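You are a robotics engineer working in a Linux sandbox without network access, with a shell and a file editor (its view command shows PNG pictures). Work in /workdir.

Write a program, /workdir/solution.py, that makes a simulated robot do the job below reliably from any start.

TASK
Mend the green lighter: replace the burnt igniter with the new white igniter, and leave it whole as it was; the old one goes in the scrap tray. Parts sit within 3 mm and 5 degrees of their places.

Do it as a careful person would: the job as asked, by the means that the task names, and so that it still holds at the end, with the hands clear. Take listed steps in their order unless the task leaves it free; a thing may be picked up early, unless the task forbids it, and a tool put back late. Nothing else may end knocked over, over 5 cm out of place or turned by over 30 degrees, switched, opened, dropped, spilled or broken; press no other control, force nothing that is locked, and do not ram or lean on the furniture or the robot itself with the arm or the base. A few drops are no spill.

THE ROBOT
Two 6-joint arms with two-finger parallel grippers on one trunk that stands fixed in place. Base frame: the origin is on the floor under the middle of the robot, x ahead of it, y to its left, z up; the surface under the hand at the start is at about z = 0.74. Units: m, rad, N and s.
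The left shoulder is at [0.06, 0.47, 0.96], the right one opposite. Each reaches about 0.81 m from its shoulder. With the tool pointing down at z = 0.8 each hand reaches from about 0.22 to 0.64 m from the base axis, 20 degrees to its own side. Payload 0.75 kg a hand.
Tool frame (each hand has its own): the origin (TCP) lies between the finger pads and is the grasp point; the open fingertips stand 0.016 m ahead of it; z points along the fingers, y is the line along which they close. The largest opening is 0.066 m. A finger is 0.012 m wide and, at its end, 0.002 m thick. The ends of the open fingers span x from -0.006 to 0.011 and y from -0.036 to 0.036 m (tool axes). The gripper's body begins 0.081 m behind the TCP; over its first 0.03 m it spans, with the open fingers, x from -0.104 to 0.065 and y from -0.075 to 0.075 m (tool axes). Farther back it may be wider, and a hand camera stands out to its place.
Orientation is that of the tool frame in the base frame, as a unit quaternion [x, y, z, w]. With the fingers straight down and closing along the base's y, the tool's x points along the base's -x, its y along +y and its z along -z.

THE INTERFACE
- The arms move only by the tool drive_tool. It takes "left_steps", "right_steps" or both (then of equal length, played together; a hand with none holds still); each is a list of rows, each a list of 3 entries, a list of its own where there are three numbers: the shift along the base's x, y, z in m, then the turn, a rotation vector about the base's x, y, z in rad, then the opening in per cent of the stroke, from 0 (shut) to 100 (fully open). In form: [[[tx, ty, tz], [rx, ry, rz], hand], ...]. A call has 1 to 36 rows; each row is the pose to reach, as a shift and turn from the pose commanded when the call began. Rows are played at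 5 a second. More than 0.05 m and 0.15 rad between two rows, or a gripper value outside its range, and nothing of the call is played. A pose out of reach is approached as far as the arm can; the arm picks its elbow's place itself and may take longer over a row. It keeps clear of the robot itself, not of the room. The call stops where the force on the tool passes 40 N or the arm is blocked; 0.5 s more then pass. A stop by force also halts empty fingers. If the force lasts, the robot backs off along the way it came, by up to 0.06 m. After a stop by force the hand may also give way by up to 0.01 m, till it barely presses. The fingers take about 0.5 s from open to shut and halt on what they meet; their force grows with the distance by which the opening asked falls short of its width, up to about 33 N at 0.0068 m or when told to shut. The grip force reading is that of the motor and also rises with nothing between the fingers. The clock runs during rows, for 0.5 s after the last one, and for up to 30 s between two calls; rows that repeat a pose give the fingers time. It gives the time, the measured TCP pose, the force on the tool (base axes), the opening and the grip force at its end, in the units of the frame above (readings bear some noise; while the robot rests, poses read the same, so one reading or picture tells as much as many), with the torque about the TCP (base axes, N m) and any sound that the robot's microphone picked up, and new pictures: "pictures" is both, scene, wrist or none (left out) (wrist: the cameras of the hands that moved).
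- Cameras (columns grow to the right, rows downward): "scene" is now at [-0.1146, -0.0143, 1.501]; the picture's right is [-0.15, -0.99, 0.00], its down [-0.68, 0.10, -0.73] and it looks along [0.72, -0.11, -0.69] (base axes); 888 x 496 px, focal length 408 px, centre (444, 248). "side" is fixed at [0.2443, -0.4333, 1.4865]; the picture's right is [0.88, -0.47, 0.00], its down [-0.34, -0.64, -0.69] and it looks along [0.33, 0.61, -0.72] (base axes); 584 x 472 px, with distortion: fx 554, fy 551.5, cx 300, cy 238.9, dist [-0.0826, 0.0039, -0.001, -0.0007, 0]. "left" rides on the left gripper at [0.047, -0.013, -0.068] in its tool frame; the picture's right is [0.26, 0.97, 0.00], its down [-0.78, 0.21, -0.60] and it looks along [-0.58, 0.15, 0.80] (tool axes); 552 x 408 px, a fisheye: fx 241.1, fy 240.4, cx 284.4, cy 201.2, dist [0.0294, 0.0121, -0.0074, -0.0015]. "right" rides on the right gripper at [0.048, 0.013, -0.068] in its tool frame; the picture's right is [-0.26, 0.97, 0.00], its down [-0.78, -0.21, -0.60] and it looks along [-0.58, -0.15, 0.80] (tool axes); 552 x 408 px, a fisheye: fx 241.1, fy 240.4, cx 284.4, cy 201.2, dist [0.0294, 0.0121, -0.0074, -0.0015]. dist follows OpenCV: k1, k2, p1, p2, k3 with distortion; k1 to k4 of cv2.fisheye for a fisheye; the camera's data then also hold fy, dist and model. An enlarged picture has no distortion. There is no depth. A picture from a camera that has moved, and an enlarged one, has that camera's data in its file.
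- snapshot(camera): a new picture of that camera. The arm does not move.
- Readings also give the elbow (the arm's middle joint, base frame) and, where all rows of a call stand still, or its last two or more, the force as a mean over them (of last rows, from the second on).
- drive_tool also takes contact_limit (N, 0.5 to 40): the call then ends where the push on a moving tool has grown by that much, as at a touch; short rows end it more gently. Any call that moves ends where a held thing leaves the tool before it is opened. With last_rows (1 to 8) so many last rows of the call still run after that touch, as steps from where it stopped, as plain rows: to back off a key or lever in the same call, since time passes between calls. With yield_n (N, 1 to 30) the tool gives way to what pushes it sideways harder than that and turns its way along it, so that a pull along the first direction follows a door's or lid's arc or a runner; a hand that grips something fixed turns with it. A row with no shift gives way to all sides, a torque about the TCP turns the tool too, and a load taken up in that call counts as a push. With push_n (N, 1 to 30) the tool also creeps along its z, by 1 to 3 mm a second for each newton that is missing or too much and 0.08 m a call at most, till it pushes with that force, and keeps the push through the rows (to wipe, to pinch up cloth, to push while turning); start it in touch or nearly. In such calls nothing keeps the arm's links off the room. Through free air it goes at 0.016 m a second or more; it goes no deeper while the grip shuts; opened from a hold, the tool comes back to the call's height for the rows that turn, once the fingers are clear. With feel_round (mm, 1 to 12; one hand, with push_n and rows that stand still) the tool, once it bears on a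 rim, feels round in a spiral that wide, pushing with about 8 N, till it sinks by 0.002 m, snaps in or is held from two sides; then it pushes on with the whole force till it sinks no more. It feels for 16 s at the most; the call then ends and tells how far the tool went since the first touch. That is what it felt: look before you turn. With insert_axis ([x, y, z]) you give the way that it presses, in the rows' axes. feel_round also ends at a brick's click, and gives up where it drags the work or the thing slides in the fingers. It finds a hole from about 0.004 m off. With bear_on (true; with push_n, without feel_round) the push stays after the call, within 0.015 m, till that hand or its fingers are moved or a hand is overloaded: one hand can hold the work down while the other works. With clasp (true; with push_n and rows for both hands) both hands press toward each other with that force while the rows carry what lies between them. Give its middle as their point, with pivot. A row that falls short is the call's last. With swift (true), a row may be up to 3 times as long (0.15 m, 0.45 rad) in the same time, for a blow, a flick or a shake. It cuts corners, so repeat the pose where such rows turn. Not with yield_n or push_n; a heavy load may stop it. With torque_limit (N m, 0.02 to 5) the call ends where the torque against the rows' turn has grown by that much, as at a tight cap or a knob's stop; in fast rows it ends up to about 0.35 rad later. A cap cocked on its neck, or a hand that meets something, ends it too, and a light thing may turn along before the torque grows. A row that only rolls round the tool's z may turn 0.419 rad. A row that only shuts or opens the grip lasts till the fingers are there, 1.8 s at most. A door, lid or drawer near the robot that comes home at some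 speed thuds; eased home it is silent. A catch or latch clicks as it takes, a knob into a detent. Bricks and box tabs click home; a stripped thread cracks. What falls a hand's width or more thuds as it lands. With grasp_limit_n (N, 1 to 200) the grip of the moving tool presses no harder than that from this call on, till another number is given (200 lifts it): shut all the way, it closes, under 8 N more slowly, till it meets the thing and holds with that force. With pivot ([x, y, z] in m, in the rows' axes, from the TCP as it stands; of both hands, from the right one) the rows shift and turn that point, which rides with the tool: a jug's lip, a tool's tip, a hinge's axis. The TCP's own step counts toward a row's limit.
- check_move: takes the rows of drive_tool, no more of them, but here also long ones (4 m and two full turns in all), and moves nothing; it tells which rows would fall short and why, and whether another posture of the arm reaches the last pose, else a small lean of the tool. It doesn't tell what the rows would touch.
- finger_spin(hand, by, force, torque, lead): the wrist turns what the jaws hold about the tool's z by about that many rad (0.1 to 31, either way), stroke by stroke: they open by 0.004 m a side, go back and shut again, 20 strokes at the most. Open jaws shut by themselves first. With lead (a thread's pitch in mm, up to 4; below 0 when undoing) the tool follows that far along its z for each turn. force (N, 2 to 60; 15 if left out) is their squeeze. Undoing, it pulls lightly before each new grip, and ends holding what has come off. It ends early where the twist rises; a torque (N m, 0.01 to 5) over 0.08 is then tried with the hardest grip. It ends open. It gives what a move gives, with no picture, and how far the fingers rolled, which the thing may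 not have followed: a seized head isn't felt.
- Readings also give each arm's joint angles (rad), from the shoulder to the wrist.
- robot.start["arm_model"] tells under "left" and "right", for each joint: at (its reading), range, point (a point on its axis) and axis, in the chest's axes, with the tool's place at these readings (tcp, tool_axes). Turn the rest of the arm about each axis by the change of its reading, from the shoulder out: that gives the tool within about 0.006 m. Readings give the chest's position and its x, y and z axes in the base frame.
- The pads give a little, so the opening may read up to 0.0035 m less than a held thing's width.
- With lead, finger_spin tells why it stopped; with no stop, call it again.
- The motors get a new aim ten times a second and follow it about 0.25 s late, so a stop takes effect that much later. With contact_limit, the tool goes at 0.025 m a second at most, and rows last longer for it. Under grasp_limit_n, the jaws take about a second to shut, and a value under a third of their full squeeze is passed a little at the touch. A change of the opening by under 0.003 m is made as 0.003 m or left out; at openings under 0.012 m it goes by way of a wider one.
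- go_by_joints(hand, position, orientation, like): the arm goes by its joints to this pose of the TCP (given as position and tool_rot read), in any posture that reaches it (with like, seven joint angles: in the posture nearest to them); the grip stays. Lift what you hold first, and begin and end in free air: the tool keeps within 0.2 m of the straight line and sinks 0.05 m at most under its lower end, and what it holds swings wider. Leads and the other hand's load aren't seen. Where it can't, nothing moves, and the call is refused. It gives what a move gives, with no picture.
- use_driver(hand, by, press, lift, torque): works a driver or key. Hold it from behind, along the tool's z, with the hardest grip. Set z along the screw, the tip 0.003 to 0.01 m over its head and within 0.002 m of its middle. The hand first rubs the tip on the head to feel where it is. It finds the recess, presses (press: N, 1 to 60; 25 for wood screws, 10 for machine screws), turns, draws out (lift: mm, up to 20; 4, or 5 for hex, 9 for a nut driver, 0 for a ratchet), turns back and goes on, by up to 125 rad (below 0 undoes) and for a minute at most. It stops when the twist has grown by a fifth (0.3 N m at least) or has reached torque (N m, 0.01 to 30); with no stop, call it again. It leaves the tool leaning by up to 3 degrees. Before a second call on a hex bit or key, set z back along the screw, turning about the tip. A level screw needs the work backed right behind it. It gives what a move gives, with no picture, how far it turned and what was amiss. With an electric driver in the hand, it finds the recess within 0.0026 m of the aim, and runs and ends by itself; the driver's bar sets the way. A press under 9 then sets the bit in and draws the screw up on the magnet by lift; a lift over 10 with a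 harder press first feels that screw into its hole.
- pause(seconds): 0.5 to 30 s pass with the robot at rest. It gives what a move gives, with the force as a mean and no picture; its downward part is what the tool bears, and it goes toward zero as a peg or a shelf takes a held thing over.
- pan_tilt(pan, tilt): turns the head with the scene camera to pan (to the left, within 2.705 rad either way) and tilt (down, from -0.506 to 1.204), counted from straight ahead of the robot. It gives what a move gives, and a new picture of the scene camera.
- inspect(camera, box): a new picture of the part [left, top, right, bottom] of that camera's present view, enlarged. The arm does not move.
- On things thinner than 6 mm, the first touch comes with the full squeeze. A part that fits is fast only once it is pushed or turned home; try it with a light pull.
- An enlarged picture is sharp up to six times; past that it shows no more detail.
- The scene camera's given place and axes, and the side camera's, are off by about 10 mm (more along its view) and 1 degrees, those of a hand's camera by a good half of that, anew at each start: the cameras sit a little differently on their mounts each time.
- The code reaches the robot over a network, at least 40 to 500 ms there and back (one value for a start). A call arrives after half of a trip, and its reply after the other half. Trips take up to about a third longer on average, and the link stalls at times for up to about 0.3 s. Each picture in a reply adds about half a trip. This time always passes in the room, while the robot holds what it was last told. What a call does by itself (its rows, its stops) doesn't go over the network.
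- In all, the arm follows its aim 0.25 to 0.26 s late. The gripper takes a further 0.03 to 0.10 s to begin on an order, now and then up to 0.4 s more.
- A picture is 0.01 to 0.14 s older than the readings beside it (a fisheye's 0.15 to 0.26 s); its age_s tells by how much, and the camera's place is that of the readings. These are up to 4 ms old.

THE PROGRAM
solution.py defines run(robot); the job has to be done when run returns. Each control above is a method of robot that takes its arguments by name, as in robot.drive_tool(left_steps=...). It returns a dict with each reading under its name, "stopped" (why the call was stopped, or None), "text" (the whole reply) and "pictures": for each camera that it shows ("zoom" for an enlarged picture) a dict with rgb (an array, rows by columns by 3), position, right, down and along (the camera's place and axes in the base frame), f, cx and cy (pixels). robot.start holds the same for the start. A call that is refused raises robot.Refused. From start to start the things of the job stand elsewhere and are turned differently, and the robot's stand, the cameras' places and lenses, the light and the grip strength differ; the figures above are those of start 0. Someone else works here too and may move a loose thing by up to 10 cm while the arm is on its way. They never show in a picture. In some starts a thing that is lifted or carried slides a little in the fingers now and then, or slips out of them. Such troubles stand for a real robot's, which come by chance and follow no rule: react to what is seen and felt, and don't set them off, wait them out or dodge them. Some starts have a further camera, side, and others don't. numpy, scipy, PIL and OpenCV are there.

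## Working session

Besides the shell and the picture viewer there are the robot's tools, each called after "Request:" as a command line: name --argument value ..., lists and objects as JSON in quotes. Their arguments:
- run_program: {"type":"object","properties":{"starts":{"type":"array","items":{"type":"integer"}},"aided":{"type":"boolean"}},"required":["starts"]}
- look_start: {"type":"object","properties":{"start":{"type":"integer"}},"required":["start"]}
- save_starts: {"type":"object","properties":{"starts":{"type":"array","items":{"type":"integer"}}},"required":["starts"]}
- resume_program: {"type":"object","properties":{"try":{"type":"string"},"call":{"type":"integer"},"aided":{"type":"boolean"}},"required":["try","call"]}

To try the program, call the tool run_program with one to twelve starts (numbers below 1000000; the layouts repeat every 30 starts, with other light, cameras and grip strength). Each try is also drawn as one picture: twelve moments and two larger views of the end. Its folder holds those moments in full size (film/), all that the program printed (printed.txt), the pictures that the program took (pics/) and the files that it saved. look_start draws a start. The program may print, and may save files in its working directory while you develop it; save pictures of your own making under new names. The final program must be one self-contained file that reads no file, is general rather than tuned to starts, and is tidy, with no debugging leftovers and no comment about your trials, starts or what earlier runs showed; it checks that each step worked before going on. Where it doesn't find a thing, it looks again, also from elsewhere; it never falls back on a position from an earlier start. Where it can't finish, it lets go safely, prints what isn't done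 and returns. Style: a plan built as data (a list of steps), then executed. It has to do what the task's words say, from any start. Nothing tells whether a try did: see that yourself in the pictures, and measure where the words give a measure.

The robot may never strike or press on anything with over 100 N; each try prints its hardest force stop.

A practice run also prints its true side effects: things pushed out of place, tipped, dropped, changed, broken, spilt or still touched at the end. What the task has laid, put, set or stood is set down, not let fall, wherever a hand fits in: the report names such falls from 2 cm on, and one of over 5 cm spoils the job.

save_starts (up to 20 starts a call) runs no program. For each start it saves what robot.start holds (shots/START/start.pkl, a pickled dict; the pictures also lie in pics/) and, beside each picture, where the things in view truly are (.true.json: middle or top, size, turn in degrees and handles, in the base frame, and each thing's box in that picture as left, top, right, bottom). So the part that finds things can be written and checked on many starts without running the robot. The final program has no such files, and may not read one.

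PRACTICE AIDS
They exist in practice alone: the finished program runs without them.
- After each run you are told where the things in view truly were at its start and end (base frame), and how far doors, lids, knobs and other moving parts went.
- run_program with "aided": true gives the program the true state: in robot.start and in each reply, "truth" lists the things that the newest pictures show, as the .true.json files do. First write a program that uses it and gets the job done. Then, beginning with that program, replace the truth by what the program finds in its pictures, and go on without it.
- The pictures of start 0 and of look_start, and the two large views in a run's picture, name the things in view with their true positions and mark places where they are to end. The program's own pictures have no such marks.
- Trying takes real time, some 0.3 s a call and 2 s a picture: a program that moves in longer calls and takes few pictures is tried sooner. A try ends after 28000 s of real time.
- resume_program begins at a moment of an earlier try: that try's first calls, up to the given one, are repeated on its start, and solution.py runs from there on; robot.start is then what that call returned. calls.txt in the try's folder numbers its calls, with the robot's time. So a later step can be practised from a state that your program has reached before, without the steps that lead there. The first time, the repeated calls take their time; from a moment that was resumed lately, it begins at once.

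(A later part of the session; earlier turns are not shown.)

```bash
cd /workdir && cat src/f_job.py
```

```text
# ---------------------------------------------------------------- the job

# How the hands are turned and lean while they work, in degrees; where they wait; and how high they go, in m.
HEADING, LEAN = {"left": -90, "right": 90}, 24
REST = {"left": at(330, 340, 900, pointing(-90, LEAN)), "right": at(330, -300, 900, pointing(90, LEAN))}
HOVER, CRUISE_Z = 0.05, BOARD_Z + 0.034
# Where the fingertips take a thing, in its frame; how thick it is there; how far the jaws open for it (all in mm);
# and how the hand is turned for it, and may lean.
Grip = namedtuple("Grip", "point width opening turn leans", defaults=[0, (LEAN, 35, 12, 0)])
OVER_BARREL, BARREL_GRIP = Grip((BARREL_X, -44, BARREL_TOP + 6), 0, 5), Grip((BARREL_X, -44, 7), 10, 25)
IGNITER_GRIP, IGNITER_SEAT = Grip((0, 0, 8), 10.7, 22), at(6.0, 63.5, 9)
BY_THE_SIDES, BY_THE_ENDS = Grip((2.45, 31, 16.5), 29.8, 41), Grip((-10, 21.85, 17), 39.5, 50, 90, (-15, -25))
# How a fallen trigger may lie: its outline, its grip, its roll in degrees, and the share of its edges that must fit.
FACE_UP = [(TRIGGER, BY_THE_SIDES, 0, 0.85), (ROLLED, BY_THE_ENDS, 25, 0.8), (ROLLED, BY_THE_SIDES, -25, 0.8),
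           (TRIGGER, BY_THE_SIDES, 0, 0.0)]
FACE_DOWN = [(UPTURNED, BY_THE_SIDES._replace(leans=(35, LEAN, 12, 0)), 0, 0.0)]
# Likewise the rolls and shares for a fallen cover, which may lean on the case.
COVER_LEANS = [(0, 0.94), (-20, 0.9), (20, 0.9), (0, 0.0)]
# The force reading, in N, at which a push grows no further; and the aims tried in turn for a seat.
MOST_EFFORT = 33
AIMS = [at(x, y, 0) for x, y in ((0, 0), (0, 0), (-0.7, 0), (0.7, 0), (0, -0.7), (0, 0.7))]


class Job:
    """The robot's skills. Each can be run again after a failure, and goes on from how things then lie."""

    def __init__(self, robot):
        self.link = Link(robot)
        self.left, self.right = self.arms = self.link.arms
        self.board = Part("board", BOARD)
        self.tray = Part("scrap tray", TRAY)
        self.lighter = Part("lighter", COVER, Grip((-0.6, 52, 7), 48.5, 66))
        self.collar = Part("collar", COLLAR, Grip((0, 0, 8), 23.5, 41), 0, at(BARREL_X, COLLAR_ON, 0))
        self.cover = Part("cover", COVER, Grip((1.8, 22, 18.5), 50, 66), SEAM, Pose())
        self.trigger = Part("trigger", TRIGGER, BY_THE_SIDES, 6, Pose(), faces=(TRIGGER, UPTURNED))
        self.burnt = Part("burnt igniter", BURNT, IGNITER_GRIP, 0, IGNITER_SEAT)
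        self.new = Part("new igniter", NEW, IGNITER_GRIP, 0, IGNITER_SEAT, NEW_FROM_AFAR)
        self.parts = [self.board, self.tray, self.lighter, self.collar, self.cover, self.trigger, self.burnt, self.new]
        self.tracker = Tracker(self.arms, self.parts)
        for part in (self.collar, self.cover, self.trigger, self.burnt):
            self.seat(part)
        self.bench, self.home, self.grips = None, None, {}

    # ------------------------------------------------------------ seeing

    def floor(self, point):
        """The height of the surface under a point."""
        for part, half, z in ((self.tray, (0.042, 0.047), BOARD_Z + TRAY_FLOOR), (self.board, (0.13, 0.32), BOARD_Z)):
            if part.frame and np.all(np.abs(part.pose.inv()(point)[:2]) < half):
                return z
        return TABLE_Z

    def floor_under(self, part, pose):
        return BOARD_Z if part in (self.board, self.tray) else self.floor(pose(part.middle))

    def lay(self, part, pose, **doubt):
        self.tracker.lay(part, pose, self.floor_under(part, pose), **doubt)

    def seat(self, part):
        part.frame, part.bearer = part.seat, self.lighter

    def lose(self, part):
        """The part has left its bearer, and lies somewhere near where it last was."""
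        part.fallen = True
        self.lay(part, part.pose)

    def snapshot(self, arm):
        return Picture(self.link.call("snapshot", camera=arm.hand)["pictures"][arm.hand])

    def view(self, arm, picture, part):
        """The picture without the fingers, other parts in them, and a neighbour that hides this part's edges."""
        picture.pose = arm.pose @ arm.mount
        bodies = [other.body for other in self.parts if other.bearer is arm and other is not part]
        if part is self.collar:
            bodies.append(self.lighter.pose(points_of(COVER)))
        if part is self.board:
            bodies.append(self.tray.body)
        return picture.without(*self.left.fingers, *self.right.fingers, *bodies)

    def refit(self, arm, picture, part, least=0.0):
        """Corrects the pose of a part that is about where it is thought to be; says whether it is."""
        view, passes = self.view(arm, picture, part), [(0.0015, 4, 0.7), (0.004, 11, 0.6), (0.008, 24, 0.6)]
        if part in (self.collar, self.burnt):
            passes.append((0.0, 4, 0.5))  # they are dark, and their edges fade in their shadows
        for shift, reach, share in passes:
            self.tracker.loosen(part, shift)
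            if self.tracker.fit(arm, view, part, reach, max(share, least)):
                return True
        return False

    def look(self, arm, *parts):
        """Checks and corrects the poses of these parts in a new picture; the board serves as a landmark."""
        picture = self.snapshot(arm)
        for part in parts:
            if not self.refit(arm, picture, part):
                raise Trouble(f"the {part.name} isn't where it should be")
        self.tracker.fit(arm, self.view(arm, picture, self.board), self.board, 6, 0.6)

    def seek(self, picture, part, centre, radius, height=0.0):
        """Where the part lies in a picture, `height` above the surface; or None."""
        shapes = part.fallen and part.faces or [part.shape if picture.fisheye else part.from_afar or part.shape]
        nearly_square = part in (self.collar, self.tray)
        turn = np.radians(40 if nearly_square else 180 if part.fallen else 90)
        floor = self.floor_under(part, Pose(centre - part.middle))
        for _ in range(2):
            centre = np.r_[centre[:2], floor + height - part.foot]
            score, pose, shape = max(((*picture.seek(shape, centre, radius, turn), shape) for shape in shapes),
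                                     key=lambda match: match[0])
            if floor == self.floor_under(part, pose):
                break
            floor = self.floor_under(part, pose)
        self.score = score
        if part.faces and score > 0.45:
            part.shape = shape
        return pose if score > 0.45 else None

    def alone_in(self, picture, part):
        """The picture without the other known things that could be taken for this part."""
        others = [other for other in self.parts[2:] if other is not part and other.frame and not other.bearer]
        return picture if part is self.collar else picture.without(*(other.body for other in others))

    def lies(self, part):
        """The ways in which a part may lie, in the order in which they are tried."""
        if part is self.trigger:
            return FACE_DOWN if part.shape is UPTURNED else FACE_UP if part.fallen else FACE_UP[-1:]
        if part is self.cover and part.fallen:
            return [(COVER, part.grip, *lean) for lean in COVER_LEANS]
        doubtful = part.fallen and part.grip is IGNITER_GRIP  # much else looks a little like an igniter
        return [(part.shape, part.grip, 0, 0.75 * doubtful)]

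    def find(self, arm, part):
        """Seeks a lying part all round its last place, a fallen one also on the other things; says if it was found."""
        picture, before = self.snapshot(arm), part.pose
        self.tracker.fit(arm, self.view(arm, picture, self.board), self.board, 11, 0.6)
        view = self.view(arm, picture, part)
        for sight, height in [(self.alone_in(view, part), 0.0)] + [(view, 0.011)] * part.fallen:
            pose = self.seek(sight, part, before(part.middle), 0.125, height)
            for shape, grip, roll, least in self.lies(part) if pose else ():
                part.shape, part.grip = shape, grip
                self.tracker.lay(part, pose, pose.p[2] + part.foot)
                part.frame @= Pose(part.middle, rot(np.radians([0, roll, 0]))) @ Pose(-part.middle)
                if part is self.tray or self.refit(arm, picture, part, least):
                    return True
                self.lay(part, before)
        return False

    def search(self, parts, centre, radius):
        """Seeks lying parts with the head's camera."""
        for arm in self.arms[::-1]:
            self.rest(arm)
        for pan in (0.0, 0.4, -0.4):
            picture = Picture(self.link.call("pan_tilt", pan=pan, tilt=0.85)["pictures"]["scene"])
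            for part in list(parts):
                pose = self.seek(picture, part, centre, radius)
                if pose:
                    self.lay(part, pose, shift=0.03, turn=0.04)
                    parts = [other for other in parts if other is not part]
            if not parts:
                return
        raise Trouble(f"the {parts[0].name} can't be found")

    def locate(self, arm, part):
        """Finds a lying part: from near by, from farther off, and at last with the head's camera."""
        for attempt in range(2):
            for x, y, z in ((0, 35, 90), (-20, 60, 160), (-70, 0, 160), (-40, 130, 200)):
                arm.move(at(x, arm.side * y, z, REST[arm.hand].R).shifted(part.pose(part.middle)),
                         None if arm in self.grips else STROKE)
                if self.find(arm, part):
                    return
            if attempt == 0:
                self.search([part], part.pose(part.middle), 0.2)
        raise Trouble(f"the {part.name} can't be made out")

    # ------------------------------------------------------------ handling

    def load(self, arm):
        """The part in this hand, or None."""
        return next((part for part in self.parts if part.bearer is arm), None)

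    def rest(self, arm):
        if np.linalg.norm(arm.pose.p - REST[arm.hand].p) > 0.04:
            arm.move(REST[arm.hand])

    def alone(self, hand):
        """This hand's arm, once the other is out of its way."""
        arm, other = self.arms if hand == "left" else self.arms[::-1]
        self.rest(other)
        return arm

    def grasp(self, arm, part, grip):
        """The fingertips' pose for a grip, in the part's frame: the usual one, or else one within reach."""
        for turn, lean in itertools.product((0, 15, -15, 25, -25), grip.leans):
            pose = at(*grip.point, pointing(HEADING[arm.hand] + grip.turn + turn, lean))
            clear_of_table = (part.pose @ pose).R[2, 0] < np.sin(np.radians(39))
            if clear_of_table and all(arm.reaches((part.pose @ pose).raised(z)) for z in (0, HOVER)):
                return pose
        raise Trouble(f"the {part.name} is out of reach")

    def holds(self, arm):
        """Whether the jaws stand as wide as the thing that they took."""
        return arm in self.grips and abs(arm.width - self.grips[arm].width * MM) < 3 * MM

    def descend(self, arm, part, grasp):
        """Lowers the open fingertips round a part, over again till they are true; says whether they got there."""
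        for _ in range(4):
            for height in (0.013, 0.004, 0.0):
                arm.move((part.pose @ grasp).raised(height), free=height > 0.01 or not part.fallen)
            self.look(arm, part.bearer or part)
            miss = part.pose.inv()(arm.pose.p) - grasp.p
            if np.all(np.abs(miss) < np.array([1.8, 2.5, 1.2]) * MM) or miss[2] > 5 * MM:
                break
        return np.linalg.norm(miss) < 5 * MM

    def approach(self, arm, part, grip):
        """Brings the open fingertips to a grip, off centre if something is in the way of one of them."""
        for height in (HOVER, 0.026):
            arm.move((part.pose @ self.grasp(arm, part, grip)).raised(height), grip.opening * MM)
            self.look(arm, part.bearer or part)
        grasp, play = self.grasp(arm, part, grip), arm.side * ((grip.opening - grip.width) / 2 - 2.5)
        if not any(self.descend(arm, part, grasp @ at(0, y, 0)) for y in (0, play, -play)):
            raise Trouble(f"the {arm.hand} hand doesn't get to the {part.name}")

    def take(self, arm, part):
        """Shuts the jaws on a part."""
        self.approach(arm, part, part.grip)
        arm.jaws(0.0)
        self.grips[arm] = part.grip
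        if not self.holds(arm):
            raise Trouble(f"the {part.name} isn't between the jaws")

    def carry(self, arm, pose, free=True):
        """Brings the part in the hand to this pose, in legs short enough for the arm not to sag."""
        part = self.load(arm)
        arm.unroll(pose @ part.frame.inv())
        start, twist = arm.pose, arm.pose.twist_to(pose @ part.frame.inv())
        for share in np.linspace(0, 1, int(np.linalg.norm(twist[:3]) / 0.1) + 2)[1:]:
            arm.move(start.nudged(share * twist), free=free)
            if not self.holds(arm):
                raise Trouble(f"the {part.name} slipped out of the fingers")

    def cruising(self, part, pose):
        """The pose at the height for carrying: over all else, yet low enough for a slip to do no harm."""
        return pose.raised(CRUISE_Z - part.foot - pose.p[2])

    def lift(self, arm):
        part = self.load(arm)
        start = part.pose
        if start.p[2] + part.foot < CRUISE_Z - 0.012:
            for height in (0.004, 0.012):
                self.carry(arm, start.raised(height), free=False)
            self.carry(arm, self.cruising(part, start))

    def way_to_lighter(self, part):
        """The level way from a part's grip to the lighter's middle line."""
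        x, y, _ = self.lighter.pose.inv()(part.pose(np.array(part.grip.point) * MM))
        return self.lighter.pose.R @ [-x, np.clip(y, -0.15, 0.12) - y, 0]

    def drag(self, arm, part, grip, shift):
        """Slides a part along on what it lies on, and lets go of it again."""
        self.approach(arm, part, grip)
        arm.jaws(0.0)
        arm.move(arm.pose.shifted(shift), free=False)
        if not part.bearer:
            self.lay(part, part.pose.shifted(shift))
        self.let_go(arm, grip.opening)

    def make_room(self, part):
        """Slides the lighter, by its barrel, away from a part that lies against it; says whether it had to."""
        lighter, away = self.lighter, self.way_to_lighter(part)
        gap = cKDTree(lighter.body[:, :2]).query(part.body[:, :2])[0].min()
        if gap > 0.008 or np.linalg.norm(away) < 0.022:
            return False
        arm = self.alone("right")
        self.locate(arm, lighter)
        self.drag(arm, lighter, BARREL_GRIP, 0.045 * unit(away))
        return True

    def topple(self, arm, part):
        """Sweeps the fingertips across a small part that may stand or lean, just above where it would lie flat."""
        points, axes = part.body, REST[arm.hand].R
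        for height in (160, 90) if part is self.trigger else ():
            centre = np.r_[np.median(points, 0)[:2], BOARD_Z + 0.008]
< truncated lines 285-391 >
...k(self.left, self.lighter)

    def on_barrel(self, y):
        """The collar's pose on the barrel: it hangs loose there, and has to be lifted onto the case's neck."""
        return self.lighter.pose @ at(BARREL_X, y, np.interp(y, (-100, -55, -37), (0.7, 1.7, 2.7)))

    def slide_collar(self, places):
        for y in places:
            self.carry(self.right, self.on_barrel(y), free=y < -50)

    def collar_y(self):
        """How far along the lighter the collar sits, in mm."""
        return self.lighter.pose.inv()(self.collar.pose.p)[1] / MM

    def thread_collar(self):
        """Finds the loose collar, and slips it over the barrel's tip again if it has come off."""
        arm, collar, y = self.alone("right"), self.collar, BARREL_TIP - 25
        for _ in range(3):
            self.locate(arm, self.lighter)
            self.locate(arm, collar)
            if np.linalg.norm(collar.pose.p - self.on_barrel(max(self.collar_y(), BARREL_TIP)).p) < 7 * MM:
                return
            self.pick(arm, collar)
            self.carry(arm, self.cruising(collar, self.on_barrel(y)))
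            self.look(arm, collar)
            self.carry(arm, self.on_barrel(y).raised(0.01))
            self.slide_collar([y, y + 15, y + 30, COLLAR_OFF])
            self.lay(collar, collar.pose)
            self.let_go(arm, collar.grip.opening)
        raise Trouble("the collar doesn't go over the barrel")

    def hold_by_both_ends(self):
        """The left hand takes the case and the right the collar, as they lie."""
        left, right = self.arms
        if not self.collar.bearer:
            self.thread_collar()
        self.locate(self.alone("left"), self.lighter)
        self.take(left, self.lighter)
        right.move(self.lighter.pose @ at(BARREL_X, -35, 65, REST["right"].R))
        self.look(right, self.lighter)
        self.take(right, self.collar)
        self.tracker.hold(self.lighter, left)
        self.tracker.hold(self.collar, right)
        self.look(left, self.lighter)

    def release_both_ends(self):
        for arm, part in ((self.right, self.collar), (self.left, self.lighter)):
            self.lay(part, part.pose)
            self.let_go(arm, part.grip.opening)

    def regroup(self):
        """After a failure: sets down what the hands hold, and takes them clear of the work."""
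        if self.collar.held:
            self.release_both_ends()
        for arm in self.arms[::-1]:
            part = self.load(arm)
            if part and self.holds(arm):
                self.lift(arm)
                place = self.free_place(part)
                self.carry(arm, self.cruising(part, place))
                self.lower(arm, place)
            else:
                if part:
                    self.lose(part)
                if arm in self.grips or arm.pose.p[2] < CRUISE_Z:
                    self.let_go(arm, min(66, arm.width / MM + 12))

    # ------------------------------------------------------------ the steps

    def survey(self):
        """Finds the things, and how the hand cameras and the arms' readings are off."""
        things = [self.board, self.tray, self.lighter, self.new]
        self.search(things, np.array([0.48, 0.05, 0]), 0.35)
        for part in things[1:]:
            part.attach(self.board, part.pose)
        for hand in ("right", "left"):
            arm = self.alone(hand)
            for offset, reach in (((-0.12, 0.18 * arm.side, 0.19), 48), ((-0.10, 0.12 * arm.side, 0.11), 24)):
                arm.move(Pose(self.board.pose.p + offset, REST[hand].R), STROKE)
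                picture = self.snapshot(arm)
                arm.mount = find_mount(picture, hand, arm.width) or arm.mount
                if not self.tracker.fit(arm, self.view(arm, picture, self.board), self.board, reach, 0.5):
                    raise Trouble("the board can't be made out")
            if arm.mount is MOUNT[hand]:
                raise Trouble(f"the {hand} camera doesn't show the fingers")
        for part in things[1:]:
            self.lay(part, part.pose, shift=0.01)
        edge = self.board.body[:, 0].min()
        self.bench = Pose.flat(min(0.36, edge - 0.065), -0.04, TABLE_Z, 0)

    def fetch_lighter(self):
        arm = self.alone("left")
        self.locate(arm, self.lighter)
        self.take(arm, self.lighter)
        self.home = self.home or self.lighter.pose
        self.tracker.hold(self.lighter, arm)
        self.look(arm, self.lighter)
        self.lift(arm)
        self.set_down(arm, self.bench)
        self.look(arm, self.lighter)
        self.lighter.shape = COVER + BARREL

    def pull_collar(self):
        if not self.link.undone:
            self.seat(self.collar)
        self.hold_by_both_ends()
        if not self.link.undone:
            self.strain(-1)
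        if not self.link.undone and self.collar_y() > COLLAR_ON - 15:
            raise Trouble("the collar doesn't come off")
        self.slide_collar([y for y in (-70, -100, COLLAR_OFF) if y < self.collar_y()])
        self.release_both_ends()
        if self.collar_y() > COLLAR_OFF + 15:
            raise Trouble("the collar doesn't slide along the barrel")

    def pull_cover(self, loose):
        """The right fingertips press on the barrel and the left hand pulls up, ever harder, till the cover is loose."""
        self.right.move(self.right.pose.raised(-0.006), free=False)
        self.right.push(-10 * UP)
        for force in range(4, 22, 2):
            if self.right.effort < MOST_EFFORT - 3:
                self.right.push(-min(6 + 1.6 * force, 27) * UP)
            if not self.pins_barrel():
                break
            self.left.push(force * UP)
            self.force = force
            if loose():
                return
        self.left.relax()

    def pins_barrel(self):
        """Whether the right fingertips are on top of the barrel."""
        return abs(self.right.pose.p[2] - self.lighter.pose.p[2] - BARREL_TOP * MM) < 5 * MM

    def pry_cover(self):
        left, right, cover = self.alone("left"), self.right, self.cover
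        if cover.bearer is not self.lighter:
            return
        self.locate(left, self.lighter)
        self.take(left, cover)
        self.approach(right, self.lighter, OVER_BARREL)
        in_hand, height = left.pose.inv() @ cover.pose, left.pose.p[2]
        loose = lambda: self.link.undone > 1 or self.pins_barrel() and left.pose.p[2] > height + 0.025
        trouble = attempt(self.pull_cover, loose)
        if not loose():
            raise Trouble(trouble or "the cover doesn't come off")
        cover.attach(left, left.pose @ in_hand)
        self.tracker.hold(cover, left)
        self.lighter.shape, self.link.undone = SHELL + BARREL, 2
        self.carry(left, self.cruising(cover, self.lighter.pose))
        self.let_go(right, OVER_BARREL.opening + 12)

    def put_aside(self, hand, name):
        arm, part = self.alone(hand), getattr(self, name)
        self.pick(arm, part)
        self.set_down(arm, self.free_place(part))
        self.look(arm, part)

    def scrap(self, hand, name):
        arm, part = self.alone(hand), getattr(self, name)
        self.pick(arm, part)
        self.bring(arm, self.tray, Pose())
        self.set_down(arm, self.tray.pose)
        self.look(arm, part)
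        self.locate(arm, self.tray)
        if self.floor_under(part, part.pose) != self.floor(self.tray.pose.p):
            raise Trouble(f"the {part.name} isn't in the tray")

    def insert(self, arm, part, entry, slack, aside=None):
        """Lowers the part in the hand into its seat and lets go.

        The seat begins `entry` mm above its place, and the part is in when it seems less than `slack` mm
        above it. A part that would hide the lighter is held `aside` for the look.
        """
        seat = lambda: self.lighter.pose @ part.seat
        miss = lambda goal: goal.inv()(part.pose(part.middle)) - part.middle
        sights = [part] if aside else [part, self.lighter]
        for aim in AIMS:
            over = lambda height: seat() @ aim @ at(0, 0, height)
            self.carry(arm, self.cruising(part, seat() @ aside if aside else seat()))
            self.look(arm, part, self.lighter)
            if aside:
                self.carry(arm, self.cruising(part, seat()))
            self.carry(arm, over(entry + 11))
            self.look(arm, *sights)
            for _ in range(5):
                self.carry(arm, over(entry + 2))
                if np.linalg.norm(miss(over(0))[:2]) < 0.8 * MM:
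                    break
                self.carry(arm, over(entry + 7))
            self.carry(arm, over(-1.5), free=False)
            self.tracker.loosen(part, 0.006)
            self.look(arm, *sights)
            self.miss = miss(seat()), seat().inv() @ part.pose
            level = (seat().inv() @ part.pose).angle < np.radians(4)
            if self.link.undone < 2 or level and np.all(np.abs(miss(seat())) < np.array([1.6, 1.6, slack]) * MM):
                self.seat(part)
                return self.let_go(arm, part.grip.opening)
            self.lift(arm)
        raise Trouble(f"the {part.name} doesn't go into its seat")

    def in_seat(self, arm, part, **doubt):
        """Whether a new picture shows that a part lies in its seat."""
        picture = self.snapshot(arm)
        self.tracker.lay(part, part.pose, part.pose.p[2] + part.foot, **doubt)
        seen = self.refit(arm, picture, self.lighter) and self.refit(arm, picture, part)
        off = (self.lighter.pose @ part.seat).inv() @ part.pose
        self.off = off
        self.seat(part)
        return seen and np.linalg.norm(off.p) < 2.5 * MM and abs(off.yaw) < np.radians(4)

    def fit(self, hand, name, entry, slack):
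        """Puts a part into the open case, and checks that it lies there once the hand is off it."""
        arm, part = self.alone(hand), getattr(self, name)
        self.pick(arm, part)
        self.bring(arm, self.lighter, part.seat)
        self.insert(arm, part, entry, slack)
        if not self.in_seat(arm, part):
            self.lose(part)
            raise Trouble(f"the {part.name} doesn't lie in its seat")

    def settle_igniter(self):
        """The trigger can push the igniter's tail up onto the rim of its seat; it is then drawn forward again."""
        arm, igniter = self.alone("right"), self.new
        self.locate(arm, self.lighter)
        for _ in range(3):
            arm.move(self.lighter.pose @ at(2, 31, 52, REST[arm.hand].R), STROKE)
            if self.in_seat(arm, igniter, pitch=0.15):
                return
            self.drag(arm, igniter, igniter.grip, -0.004 * self.lighter.pose.R[:, 1])
        raise Trouble(f"the {igniter.name} doesn't lie flat")

    def close_cover(self):
        cover = self.cover
        if self.link.undone > 1 and cover.bearer is self.lighter:  # it didn't stay shut: something is in its way
            self.put_aside("left", "cover")
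            self.settle_igniter()
        arm = self.alone("left")
        if self.link.undone > 1:
            if not cover.fallen:
                self.locate(arm, self.lighter)
            self.pick(arm, cover)
            self.insert(arm, cover, 9, 2.6, at(62, 25, 0))
        self.seat(cover)
        self.lighter.shape = COVER + BARREL
        if self.link.undone > 1:
            self.press_cover(arm)

    def press_cover(self, arm):
        """Presses on the cover with the fingertips, ever harder, till it snaps shut."""
        top = lambda: self.lighter.pose @ at(-2, 60, HEIGHT, pointing(HEADING[arm.hand], 0))
        undone = self.link.undone
        arm.move(top().raised(0.025), 0.016)
        self.look(arm, self.lighter)
        for height in (0.008, 0.003):
            arm.move(top().raised(height))
        arm.move(top(), free=False)
        for force in range(4, 26, 2):
            arm.push(-force * UP)
            if self.link.undone < undone:
                break
        self.force = force
        self.let_go(arm, 16)
        if self.link.undone >= undone:
            raise Trouble("the cover doesn't stay shut")

    def push_collar(self):
        if self.link.undone > 0:
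            self.hold_by_both_ends()
            undone = self.link.undone
            self.slide_collar([y for y in (-80, -55, -48, -42, -37, -33) if y > self.collar_y()])
            if self.link.undone >= undone:
                self.strain(1)
            self.release_both_ends()
        if self.link.undone > 0:
            raise Trouble("the collar doesn't snap on")
        self.seat(self.collar)
        self.lighter.shape = COVER

    def return_lighter(self):
        arm = self.alone("left")
        self.pick(arm, self.lighter)
        self.set_down(arm, self.home)
        if self.link.undone > 0:  # the jaws' squeeze can open the cover's catch
            self.press_cover(arm)
        self.look(arm, self.lighter)
        off = self.home.inv() @ self.lighter.pose
        if np.linalg.norm(off.p) > 0.01 or off.angle > np.radians(5):
            raise Trouble("the lighter isn't back in its place")

    def withdraw(self):
        for arm in self.arms:
            if arm in self.grips:
                self.let_go(arm, STROKE / MM)
            self.rest(arm)


# Each step: what it does, the skill, and the skill's arguments.
PLAN = [
    ("find the things", Job.survey),
    ("lay the lighter where both hands reach it", Job.fetch_lighter),
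    ("pull the collar off the case", Job.pull_collar),
    ("pry the cover off", Job.pry_cover),
    ("put the cover aside", Job.put_aside, "left", "cover"),
    ("take the trigger out", Job.put_aside, "right", "trigger"),
    ("put the burnt igniter in the scrap tray", Job.scrap, "right", "burnt"),
    ("fit the new igniter", Job.fit, "left", "new", 4, 2.3),
    ("fit the trigger", Job.fit, "right", "trigger", 6, 4.5),
    ("see that the new igniter still lies flat", Job.settle_igniter),
    ("close the cover", Job.close_cover),
    ("push the collar home", Job.push_collar),
    ("put the lighter back", Job.return_lighter),
    ("take the hands clear", Job.withdraw),
]
ATTEMPTS = 8


def attempt(action, *arguments):
    """Runs an action; gives what went wrong, or None."""
    try:
        action(*arguments)
    except (Trouble, np.linalg.LinAlgError) as trouble:
        return str(trouble)
    return None


def perform(job, title, skill, *arguments):
    """Runs one step of the plan, over again after each failure; says whether it worked."""
    for _ in range(ATTEMPTS):
        trouble = attempt(skill, job, *arguments)
        if not trouble:
            return True
        print(f"Trouble at '{title}': {trouble}.")
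        for _ in range(3):
            if not attempt(job.regroup):
                break
    return False


def run(robot):
    job = Job(robot)
    for number, step in enumerate(PLAN):
        if not perform(job, *step):
            attempt(job.withdraw)
            print("Not done:", "; ".join(title for title, *_ in PLAN[number:]))
            return
    print("The lighter is mended.")
```

```bash
cd /workdir && cp -r src old/src_116 && sed -n 283,395p src/f_job.py && cat dev/h.py && cat dev/drop4.txt && ls runs | tail -12
```

```text
        for height in (160, 90) if part is self.trigger else ():
            centre = np.r_[np.median(points, 0)[:2], BOARD_Z + 0.008]
            arm.move(at(0, arm.side * 35, height, axes).shifted(centre), STROKE)
            red = self.view(arm, self.snapshot(arm), part).patch("red", centre, 0.75 * height * MM)
            points = red if len(red) > 200 else points
        centre = np.r_[np.median(points, 0)[:2], self.floor(np.median(points, 0)) + 0.0215]
        way = np.r_[np.linalg.eigh(np.cov(points[:, :2].T))[1][:, 0], 0]
        way *= np.sign(way @ (REST[arm.hand].p - centre))
        back, front = np.percentile((points - centre) @ way, (2, 98))
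        for along, height in ((back - 0.015, 0.035), (back - 0.015, 0), (front, 0), (front, 0.035)):
            arm.move(Pose(centre + along * way, axes).raised(height), 0.01, free=False)
        self.lay(part, Pose(centre + front * way - part.middle))

    def pick(self, arm, part):
        """Finds a part, takes it and lifts it."""
        if part.bearer is not arm:
            small = part in (self.trigger, self.burnt, self.new)
            if small and part.missed and np.linalg.norm(self.way_to_lighter(part)) > 0.05:
                self.topple(arm, part)
            part.missed = part.fallen
            self.locate(arm, part.bearer or part)
            if not part.bearer and part is not self.lighter and self.make_room(part):
                self.locate(self.alone(arm.hand), part)
            self.take(arm, part)
            self.tracker.hold(part, arm)
            if part is self.cover:
                self.lighter.shape = SHELL + BARREL
            self.look(arm, part)
        self.lift(arm)
        if part.shape is UPTURNED:
            self.turn_over(arm, part)
            raise Trouble(f"the {part.name} lay upside down")
        if part.shape is ROLLED:
            self.set_down(arm, self.free_place(part))
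            raise Trouble(f"the {part.name} lay askew")

    def turn_over(self, arm, part):
        """Stands the trigger on its tab, well away from all else; from there it tips over onto its right face."""
        self.carry(arm, self.cruising(part, self.free_place(part, 0.11)))
        self.carry(arm, Pose(arm.pose.p, pointing(HEADING[arm.hand], -52)) @ part.frame)
        floor = self.floor(part.pose.p)
        for height in (0.008, 0.0):
            self.carry(arm, part.pose.raised(floor + height - part.body[:, 2].min()), free=height > 0)
        self.lose(part)
        self.let_go(arm, STROKE / MM)

    def let_go(self, arm, opening):
        """Opens the jaws and rises from what they held."""
        self.grips.pop(arm, None)
        arm.jaws(opening * MM)
        start = arm.pose
        arm.move(start.raised(0.012), free=False)
        for _ in range(3):
            arm.move(start.raised(max(0.02, CRUISE_Z + 0.008 - start.p[2])))
            if arm.pose.p[2] > CRUISE_Z:
                break

    def lower(self, arm, place):
        """Sets the part in the hand down flat at a place, and lets go."""
        part = self.load(arm)
        pose = Pose.flat(*place.p[:2], self.floor_under(part, place) - part.foot, place.yaw)
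        for height in (0.014, 0.005):
            self.carry(arm, pose.raised(height))
        for depth in (0.0015, 0.004, 0.007):
            self.carry(arm, pose.raised(-depth), free=False)
            if part.pose.p[2] > pose.p[2] - depth + 0.0012:
                break
        self.lay(part, part.pose)
        self.let_go(arm, part.grip.opening)

    def free_place(self, part, gap=0.024):
        """A place for the part near the bench: this far from all else, clear of the robot, and well within reach."""
        if part is self.lighter:
            return self.bench
        others = [other for other in self.parts if other is not part and not other.held]
        taken = cKDTree(np.vstack([other.body[:, :2] for other in others]))
        outline, side = points_of(part.shape) - part.middle, part.bearer.side
        spots = [(x, side * y, 0) for x in np.arange(0.37, 0.52, 0.005) for y in np.arange(0.05, 0.35, 0.01)]
        room = lambda spot: min(taken.query((outline + spot)[:, :2])[0].min(), gap)
        stretch = lambda spot: max(np.linalg.norm((spot - part.bearer.chain.points[0])[:2]), 0.45)
        merit = lambda spot: room(spot) - 0.1 * stretch(spot) - 0.01 * spot[0] - 0.003 * abs(spot[1])
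        return Pose(max(spots, key=merit) - part.middle)

    def set_down(self, arm, place):
        part = self.load(arm)
        self.carry(arm, self.cruising(part, place))
        self.look(arm, part)
        self.lower(arm, place)

    def bring(self, arm, goal, place):
        """Carries the part in the hand to over a place on another thing, and finds that thing anew."""
        self.carry(arm, self.cruising(self.load(arm), goal.pose @ place))
        if not self.find(arm, goal):
            self.locate(arm, goal)

    def strain(self, sense):
        """The right hand pushes the collar along the barrel ever harder, and the left holds against it."""
        start, axis = self.collar_y(), sense * self.lighter.pose.R[:, 1]
        for force in range(4, 46, 2):
            undone = self.link.undone
            self.left.push(-force * axis - 3 * UP)
            self.right.push(force * axis - 3 * UP)
            clicked, moved = sense * (undone - self.link.undone) > 0, sense * (self.collar_y() - start)
            if clicked or moved > 20 or max(self.left.effort, self.right.effort) > MOST_EFFORT:
                break
        self.force = force
        self.left.push(np.zeros(3))
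        self.tracker.hold(self.lighter, self.left)  # anew, since it turns in the jaws under the load
        self.look(self.left, self.lighter)

    def on_barrel(self, y):
        """The collar's pose on the barrel: it hangs loose there, and has to be lifted onto the case's neck."""
        return self.lighter.pose @ at(BARREL_X, y, np.interp(y, (-100, -55, -37), (0.7, 1.7, 2.7)))


# ------------- dev harness
import pickle, os, time, io
np.set_printoptions(linewidth=200,formatter=dict(float=lambda x:'%.1f'%x,int=lambda x:'%d'%x))
def fmt(p): return '%s%s'%(np.round(p.p*1e3,1),np.round(np.degrees(rotvec(p.R)),1))
LOG=open('log.txt','w'); LOOKS=[]; NC=[0]; TRUTH={}; RAW=[]
def log(*a): print('',file=LOG); print(*a,file=LOG,flush=True,end='')
_call=Link.call
def call(s,c,**k):
    NC[0]+=1
    class Spy:
        Refused=s.robot.Refused
        def __getattr__(_,n):
            def f(**kk):
                r=getattr(robot,n)(**kk); s.last=r; return r
            return f
    robot=s.robot; s.robot=Spy(); s.last=None
    try: return _call(s,c,**k)
    finally:
        s.robot=robot; r=s.last
        if r:
            for t in r.get('truth',[]):
                if 'centre' in t: TRUTH[t['name']]=t
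            extra=[l[:150] for l in r['text'].splitlines() if not l.startswith(('stops so','left','right','chest','head','time','truth','pict'))]
            if c=='drive_tool':
                a=s.arms['right_steps' in k]; h=a.hand
                print('\n  #%d t%.0f %s n%d tip%s F%s w%.1f %s'%(NC[0],r['time_s'],h[0].upper(),len(k[h+'_steps']),np.round(a.pose.p*1e3,1),np.round(r[h+'_contact_force']).astype(int),a.width*1e3,' '.join(extra)),end='',file=LOG)
            elif c=='snapshot': s.pos=list(r['pictures'][k['camera']]['position']); s.n=NC[0]
Link.call=call
_play=Arm.play
def play(s,*a,**k):
    _play(s,*a,**k); print(' e%s'%np.round((s.command-s.q)*1e3).astype(int),file=LOG,end='')
Arm.play=play
_move=Arm.move
def move(s,goal,opening=None,free=True):
    _move(s,goal,opening,free); print(' miss',np.round(goal.twist_to(s.pose)*[1e3,1e3,1e3,57.3,57.3,57.3],1),'' if free else 'touch',file=LOG,end='')
Arm.move=move
_fit=Tracker.fit
def fit(s,a,pic,part,reach,least):
    rel=a.pose.inv()@part.pose; t0=a.pose; ok=_fit(s,a,pic,part,reach,least); d=(a.pose@rel).twist_to(part.pose)*[1e3,1e3,1e3,57.3,57.3,57.3]
    log('    fit[%d] #%d %s %s%s r%d %s %.2f n%d chi%.0f d%s tipd%s'%(len(LOOKS),a.link.n,a.hand[0].upper(),part.name,'(held)'*part.held,reach,'ok' if ok else 'NO',*s.quality,np.round(d,1),np.round((a.pose.p-t0.p)*1e3,1)),fmt(part.pose) if ok and part.name!='board' else '')
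    c=a.pose@a.mount
    LOOKS.append(dict(hand=a.hand,position=a.link.pos,n=a.link.n,cam=(c.p,c.R),clear=np.packbits(pic.clear),part=part.name,pose=(part.pose.p,part.pose.R),shape=[(e.channel,e.rings,e.along,e.faint) for e in part.shape],truth=dict(TRUTH)))
    return ok
Tracker.fit=fit
_seek=Job.seek
def seek(s,pic,part,c,r,h=0.0):
    p=_seek(s,pic,part,c,r,h); log('    seek %s %.2f'%(part.name,s.score),fmt(p) if p else None); return p
Job.seek=seek
_mount=find_mount
def find_mount(p,h,w):
    m=_mount(p,h,w); log('    mount',h,m and fmt(MOUNT[h].inv()@m)); return m
_lift=Job.lift; _let=Job.let_go
def note(s):
    if hasattr(s,'miss'): log('   SEAT',s.miss[0]*1e3,fmt(s.miss[1])); del s.miss; truth()
def lift(s,a): note(s); _lift(s,a)
def let_go(s,a,o): note(s); _let(s,a,o)
Job.lift=lift; Job.let_go=let_go
def truth():
    log('   TRUTH',*['%s %s y%.0f t%.0f |'%(n[:9],np.round(np.array(t['centre'])*1e3).astype(int),t['yaw'],t['tilt']) for n,t in TRUTH.items() if 'gas l' not in n])
class Pk(pickle.Pickler):
    def persistent_id(s,o):
        for n in ('Pose','Part','Arm','Link','Job','Tracker','Chain','Edges','Grip'):
            if o is globals()[n]: return n
class Up(pickle.Unpickler):
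    def persistent_load(s,n): return globals()[n]
def save(job,name):
    l=job.link; keep=l.robot,l.reply,l.last; l.robot=l.reply=l.last=None
    Pk(open(name,'wb')).dump((job,NC[0])); l.robot,l.reply,l.last=keep
def load(robot,name):
    job,NC[0]=Up(open('/workdir/runs/'+name,'rb')).load(); job.link.robot=robot; job.link.reply=robot.start
    for p in job.parts: p.missed=getattr(p,'missed',False); p.grip=IGNITER_GRIP if 'igniter' in p.name else p.grip; p.faces=(TRIGGER,UPTURNED) if p is job.trigger else None
    job.left.side,job.right.side=1,-1
    if not hasattr(job.link,'undone'): job.link.undone=(job.collar.bearer is not job.lighter)+(job.cover.bearer is not job.lighter)
    return job
RESUME=None; LAST=99; PATCH=lambda job:None
def run(robot):
    job,first=(load(robot,'%s/state%d.pkl'%RESUME[:2]),RESUME[-1]) if RESUME else (Job(robot),0)
    PATCH(job); job.link.last=None; t0=time.process_time(); marks=[]
    try:
        for number,(title,skill,*arguments) in enumerate(PLAN):
            if number<first: continue
            save(job,'state%d.pkl'%number); marks.append('%d@%d'%(number,NC[0]))
            if number>LAST: break
            CARRY[:]=0,number
            for _ in range(ATTEMPTS):
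                log('=== %d %s (call %d)'%(number,title,NC[0]))
                trouble=attempt(skill,job,*arguments); truth()
                if hasattr(job,'off'): log('   off',fmt(job.off)); del job.off
                if hasattr(job,'force'): log('   force',job.force); marks.append('f%d'%job.force); del job.force
                if not trouble: break
                print('TROUBLE',number,'call',NC[0],trouble[:160]); log('!!! TROUBLE',trouble)
                for _ in range(3):
                    t=attempt(job.regroup)
                    if not t: break
                    print('  regroup:',t[:100]); log('!!! regroup',t)
            else:
                attempt(job.withdraw); print('NOT DONE',number); break
        else: print('MENDED')
    finally:
        pickle.dump(LOOKS,open('looks.pkl','wb')); print(*marks,'cpu %.0f'%(time.process_time()-t0))
# slips on purpose: SLIP={step:(nth carry in that step, how)}; how = 'drop'
SLIP={}; CARRY=[0,None]
_carry=Job.carry
def carry(s,arm,pose,free=True):
    CARRY[0]+=1; k=(CARRY[1],CARRY[0])
    if k in SLIP:
        part=s.load(arm); start=part.pose; t=SLIP.pop(k); log('### SLIP',part.name,t)
        arm.move(start.nudged(start.twist_to(pose)*t)@part.frame.inv(),free=free); w=arm.width
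        arm.play([arm.command],min(STROKE,w+0.008),rest=2); arm.play([arm.command],0.0,rest=4); truth()
        raise Trouble('dropped on purpose')
    return _carry(s,arm,pose,free)
Job.carry=carry
def shove(job,hand,name,dx,dy,yaw=0):
    """test: lay a part elsewhere without the program knowing"""
    arm,part=job.alone(hand),getattr(job,name); before=part.pose
    if name=='collar':
        job.locate(arm,job.lighter); job.locate(arm,part); job.take(arm,part); job.tracker.hold(part,arm); job.slide_collar([-140,-160,-180]); job.lift(arm)
    else: job.pick(arm,part)
    goal=Pose.flat(before.p[0]+dx*MM,before.p[1]+dy*MM,0,np.radians(yaw)); job.set_down(arm,goal); job.lay(part,before); truth()
def once(name,fn):
    """test: replace a Job method for its first call"""
    orig=getattr(Job,name)
    def f(s,*a):
        setattr(Job,name,orig); return fn(s,orig,*a)
    setattr(Job,name,f)
def pickrun(robot,cands):
    """choose the saved state whose try matches this start"""
    for cand in cands:
        job,_=Up(open('/workdir/runs/%s/state%d.pkl'%cand[:2],'rb')).load()
        q=np.array(robot.start['right_joint angles'])[Chain.JOINTS]; l=np.array(robot.start['left_joint angles'])[Chain.JOINTS]
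        yield np.abs(job.right.q-q).sum()+np.abs(job.left.q-l).sum(),cand
_run=run
def run(robot):
    global RESUME
    if isinstance(RESUME,list): RESUME=min(pickrun(robot,RESUME))[1]; print('resumed',RESUME)
    _run(robot)
def flip(job,x,y,yaw):
    """test: lay the trigger upside down there"""
    global LEAN; job.link.last=None; arm,part=job.alone('right'),job.trigger
    for n in range(4):
        LEAN=35; job.pick(arm,part); LEAN=24
        arm.move(at(400,-280,840,pointing(120,20))); arm.move(at(400,-280,840,pointing(120,-105))); arm.move(at(400,-280,825,pointing(120,-105)))
        job.lose(part); job.grips.pop(arm); arm.jaws(0.05); arm.move(at(400,-280,850,pointing(120,0)))
        job.locate(arm,part); truth(); print('flipped:',part.shape is UPTURNED,fmt(part.pose))
        if part.shape is UPTURNED: break
    job.take(arm,part); job.tracker.hold(part,arm); job.look(arm,part); job.lift(arm)
    job.set_down(arm,Pose.flat(x*MM,y*MM,0,np.radians(yaw))); job.lose(part); job.locate(arm,part); truth(); save(job,'state99.pkl'); print('laid at call',NC[0])
_turn=Job.turn_over
def turn_over(s,arm,part):
    orig=Arm.play
    def p(a,*x,**k):
        orig(a,*x,**k)
        if FILM: s.snapshot(arm); s.link.call('snapshot',camera='scene'); t=TRUTH['red trigger']; print(' T',np.round(np.array(t['centre'])*1e3).astype(int),'y%.0f t%.0f'%(t['yaw'],t['tilt']),file=LOG,end='')
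    Arm.play=p
    try: _turn(s,arm,part)
    finally: Arm.play=orig
Job.turn_over=turn_over; FILM=False
def slipped(j,name,x,y):
    """test: go on just after a slip"""
    j.link.last=None
    for a in j.arms: a.read(); a.restart()
    part=getattr(j,name); j.lay(part,at(x,y,0)); part.fallen=True; j.let_go(j.right,12)
def drops(job,hand,name,n,seed=0,span=(0,1)):
    """test: drop a part again and again on its way between its seat and its place aside"""
    job.link.last=None; arm,part=job.alone(hand),getattr(job,name); rng=np.random.default_rng(int(abs(job.left.q.sum())*1e5)+seed)
    key=[k for k in ('red trigger','green case cover','white igniter','burnt igniter') if {'new':'white','burnt':'burnt'}.get(name,name) in k][0]
    for i in range(n):
        for _ in range(5):
            t=attempt(job.pick,arm,part)
            if not t: break
            print('  trouble',t[:80]); log('!!!',t)
            for _ in range(3):
                if not attempt(job.regroup): break
        else: print('GAVE UP at call',NC[0]); raise SystemExit
        a=job.lighter.pose@part.seat; b={'new':at(485,285,0),'burnt':job.tray.pose}.get(name) or job.free_place(part); s=rng.uniform(*span)
        goal=job.cruising(part,Pose.flat(*(a.p+(b.p-a.p)*s)[:2],0,a.yaw)).shifted(rng.normal(0,0.004,3))
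        t=attempt(job.carry,arm,goal); w=arm.width
        attempt(lambda:(arm.play([arm.command],min(STROKE,w+0.008),rest=2),arm.play([arm.command],0.0,rest=4)))
        attempt(job.regroup); attempt(job.snapshot,arm); attempt(lambda:job.link.call('snapshot',camera='scene')); t=TRUTH[key]
        print('drop %.2f call %d'%(s,NC[0]),np.round(np.array(t['centre'])*1e3).astype(int),'y%.0f t%.0f'%(t['yaw'],t['tilt'])); save(job,'state%d.pkl'%(50+i))
_topple=Job.topple
def topple(s,arm,part):
    log('### topple',part.name); _topple(s,arm,part); s.link.call('snapshot',camera='scene'); s.snapshot(arm); truth()
    t=[v for k,v in TRUTH.items() if {'new':'white'}.get(part.name.split()[0],part.name.split()[0]) in k][0]; print('  toppled',np.round(np.array(t['centre'])*1e3).astype(int),'y%.0f t%.0f'%(t['yaw'],t['tilt']))
Job.topple=topple
LAST=4
_aside=Job.put_aside
def put_aside(s,hand,name):
    if name=='cover' and not hasattr(s,'dropped'):
        s.dropped=True
        try: drops(s,hand,name,ND,span=(0.05,0.6))
        except SystemExit: return
    _aside(s,hand,name)
PLAN[4]=(PLAN[4][0],put_aside,*PLAN[4][2:])
112_start156
112_start157
112_start158
113_start139
113_start159
113_start160
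113_start161
113_start162
113_start163
114_start160
115_start163
116_start160
```

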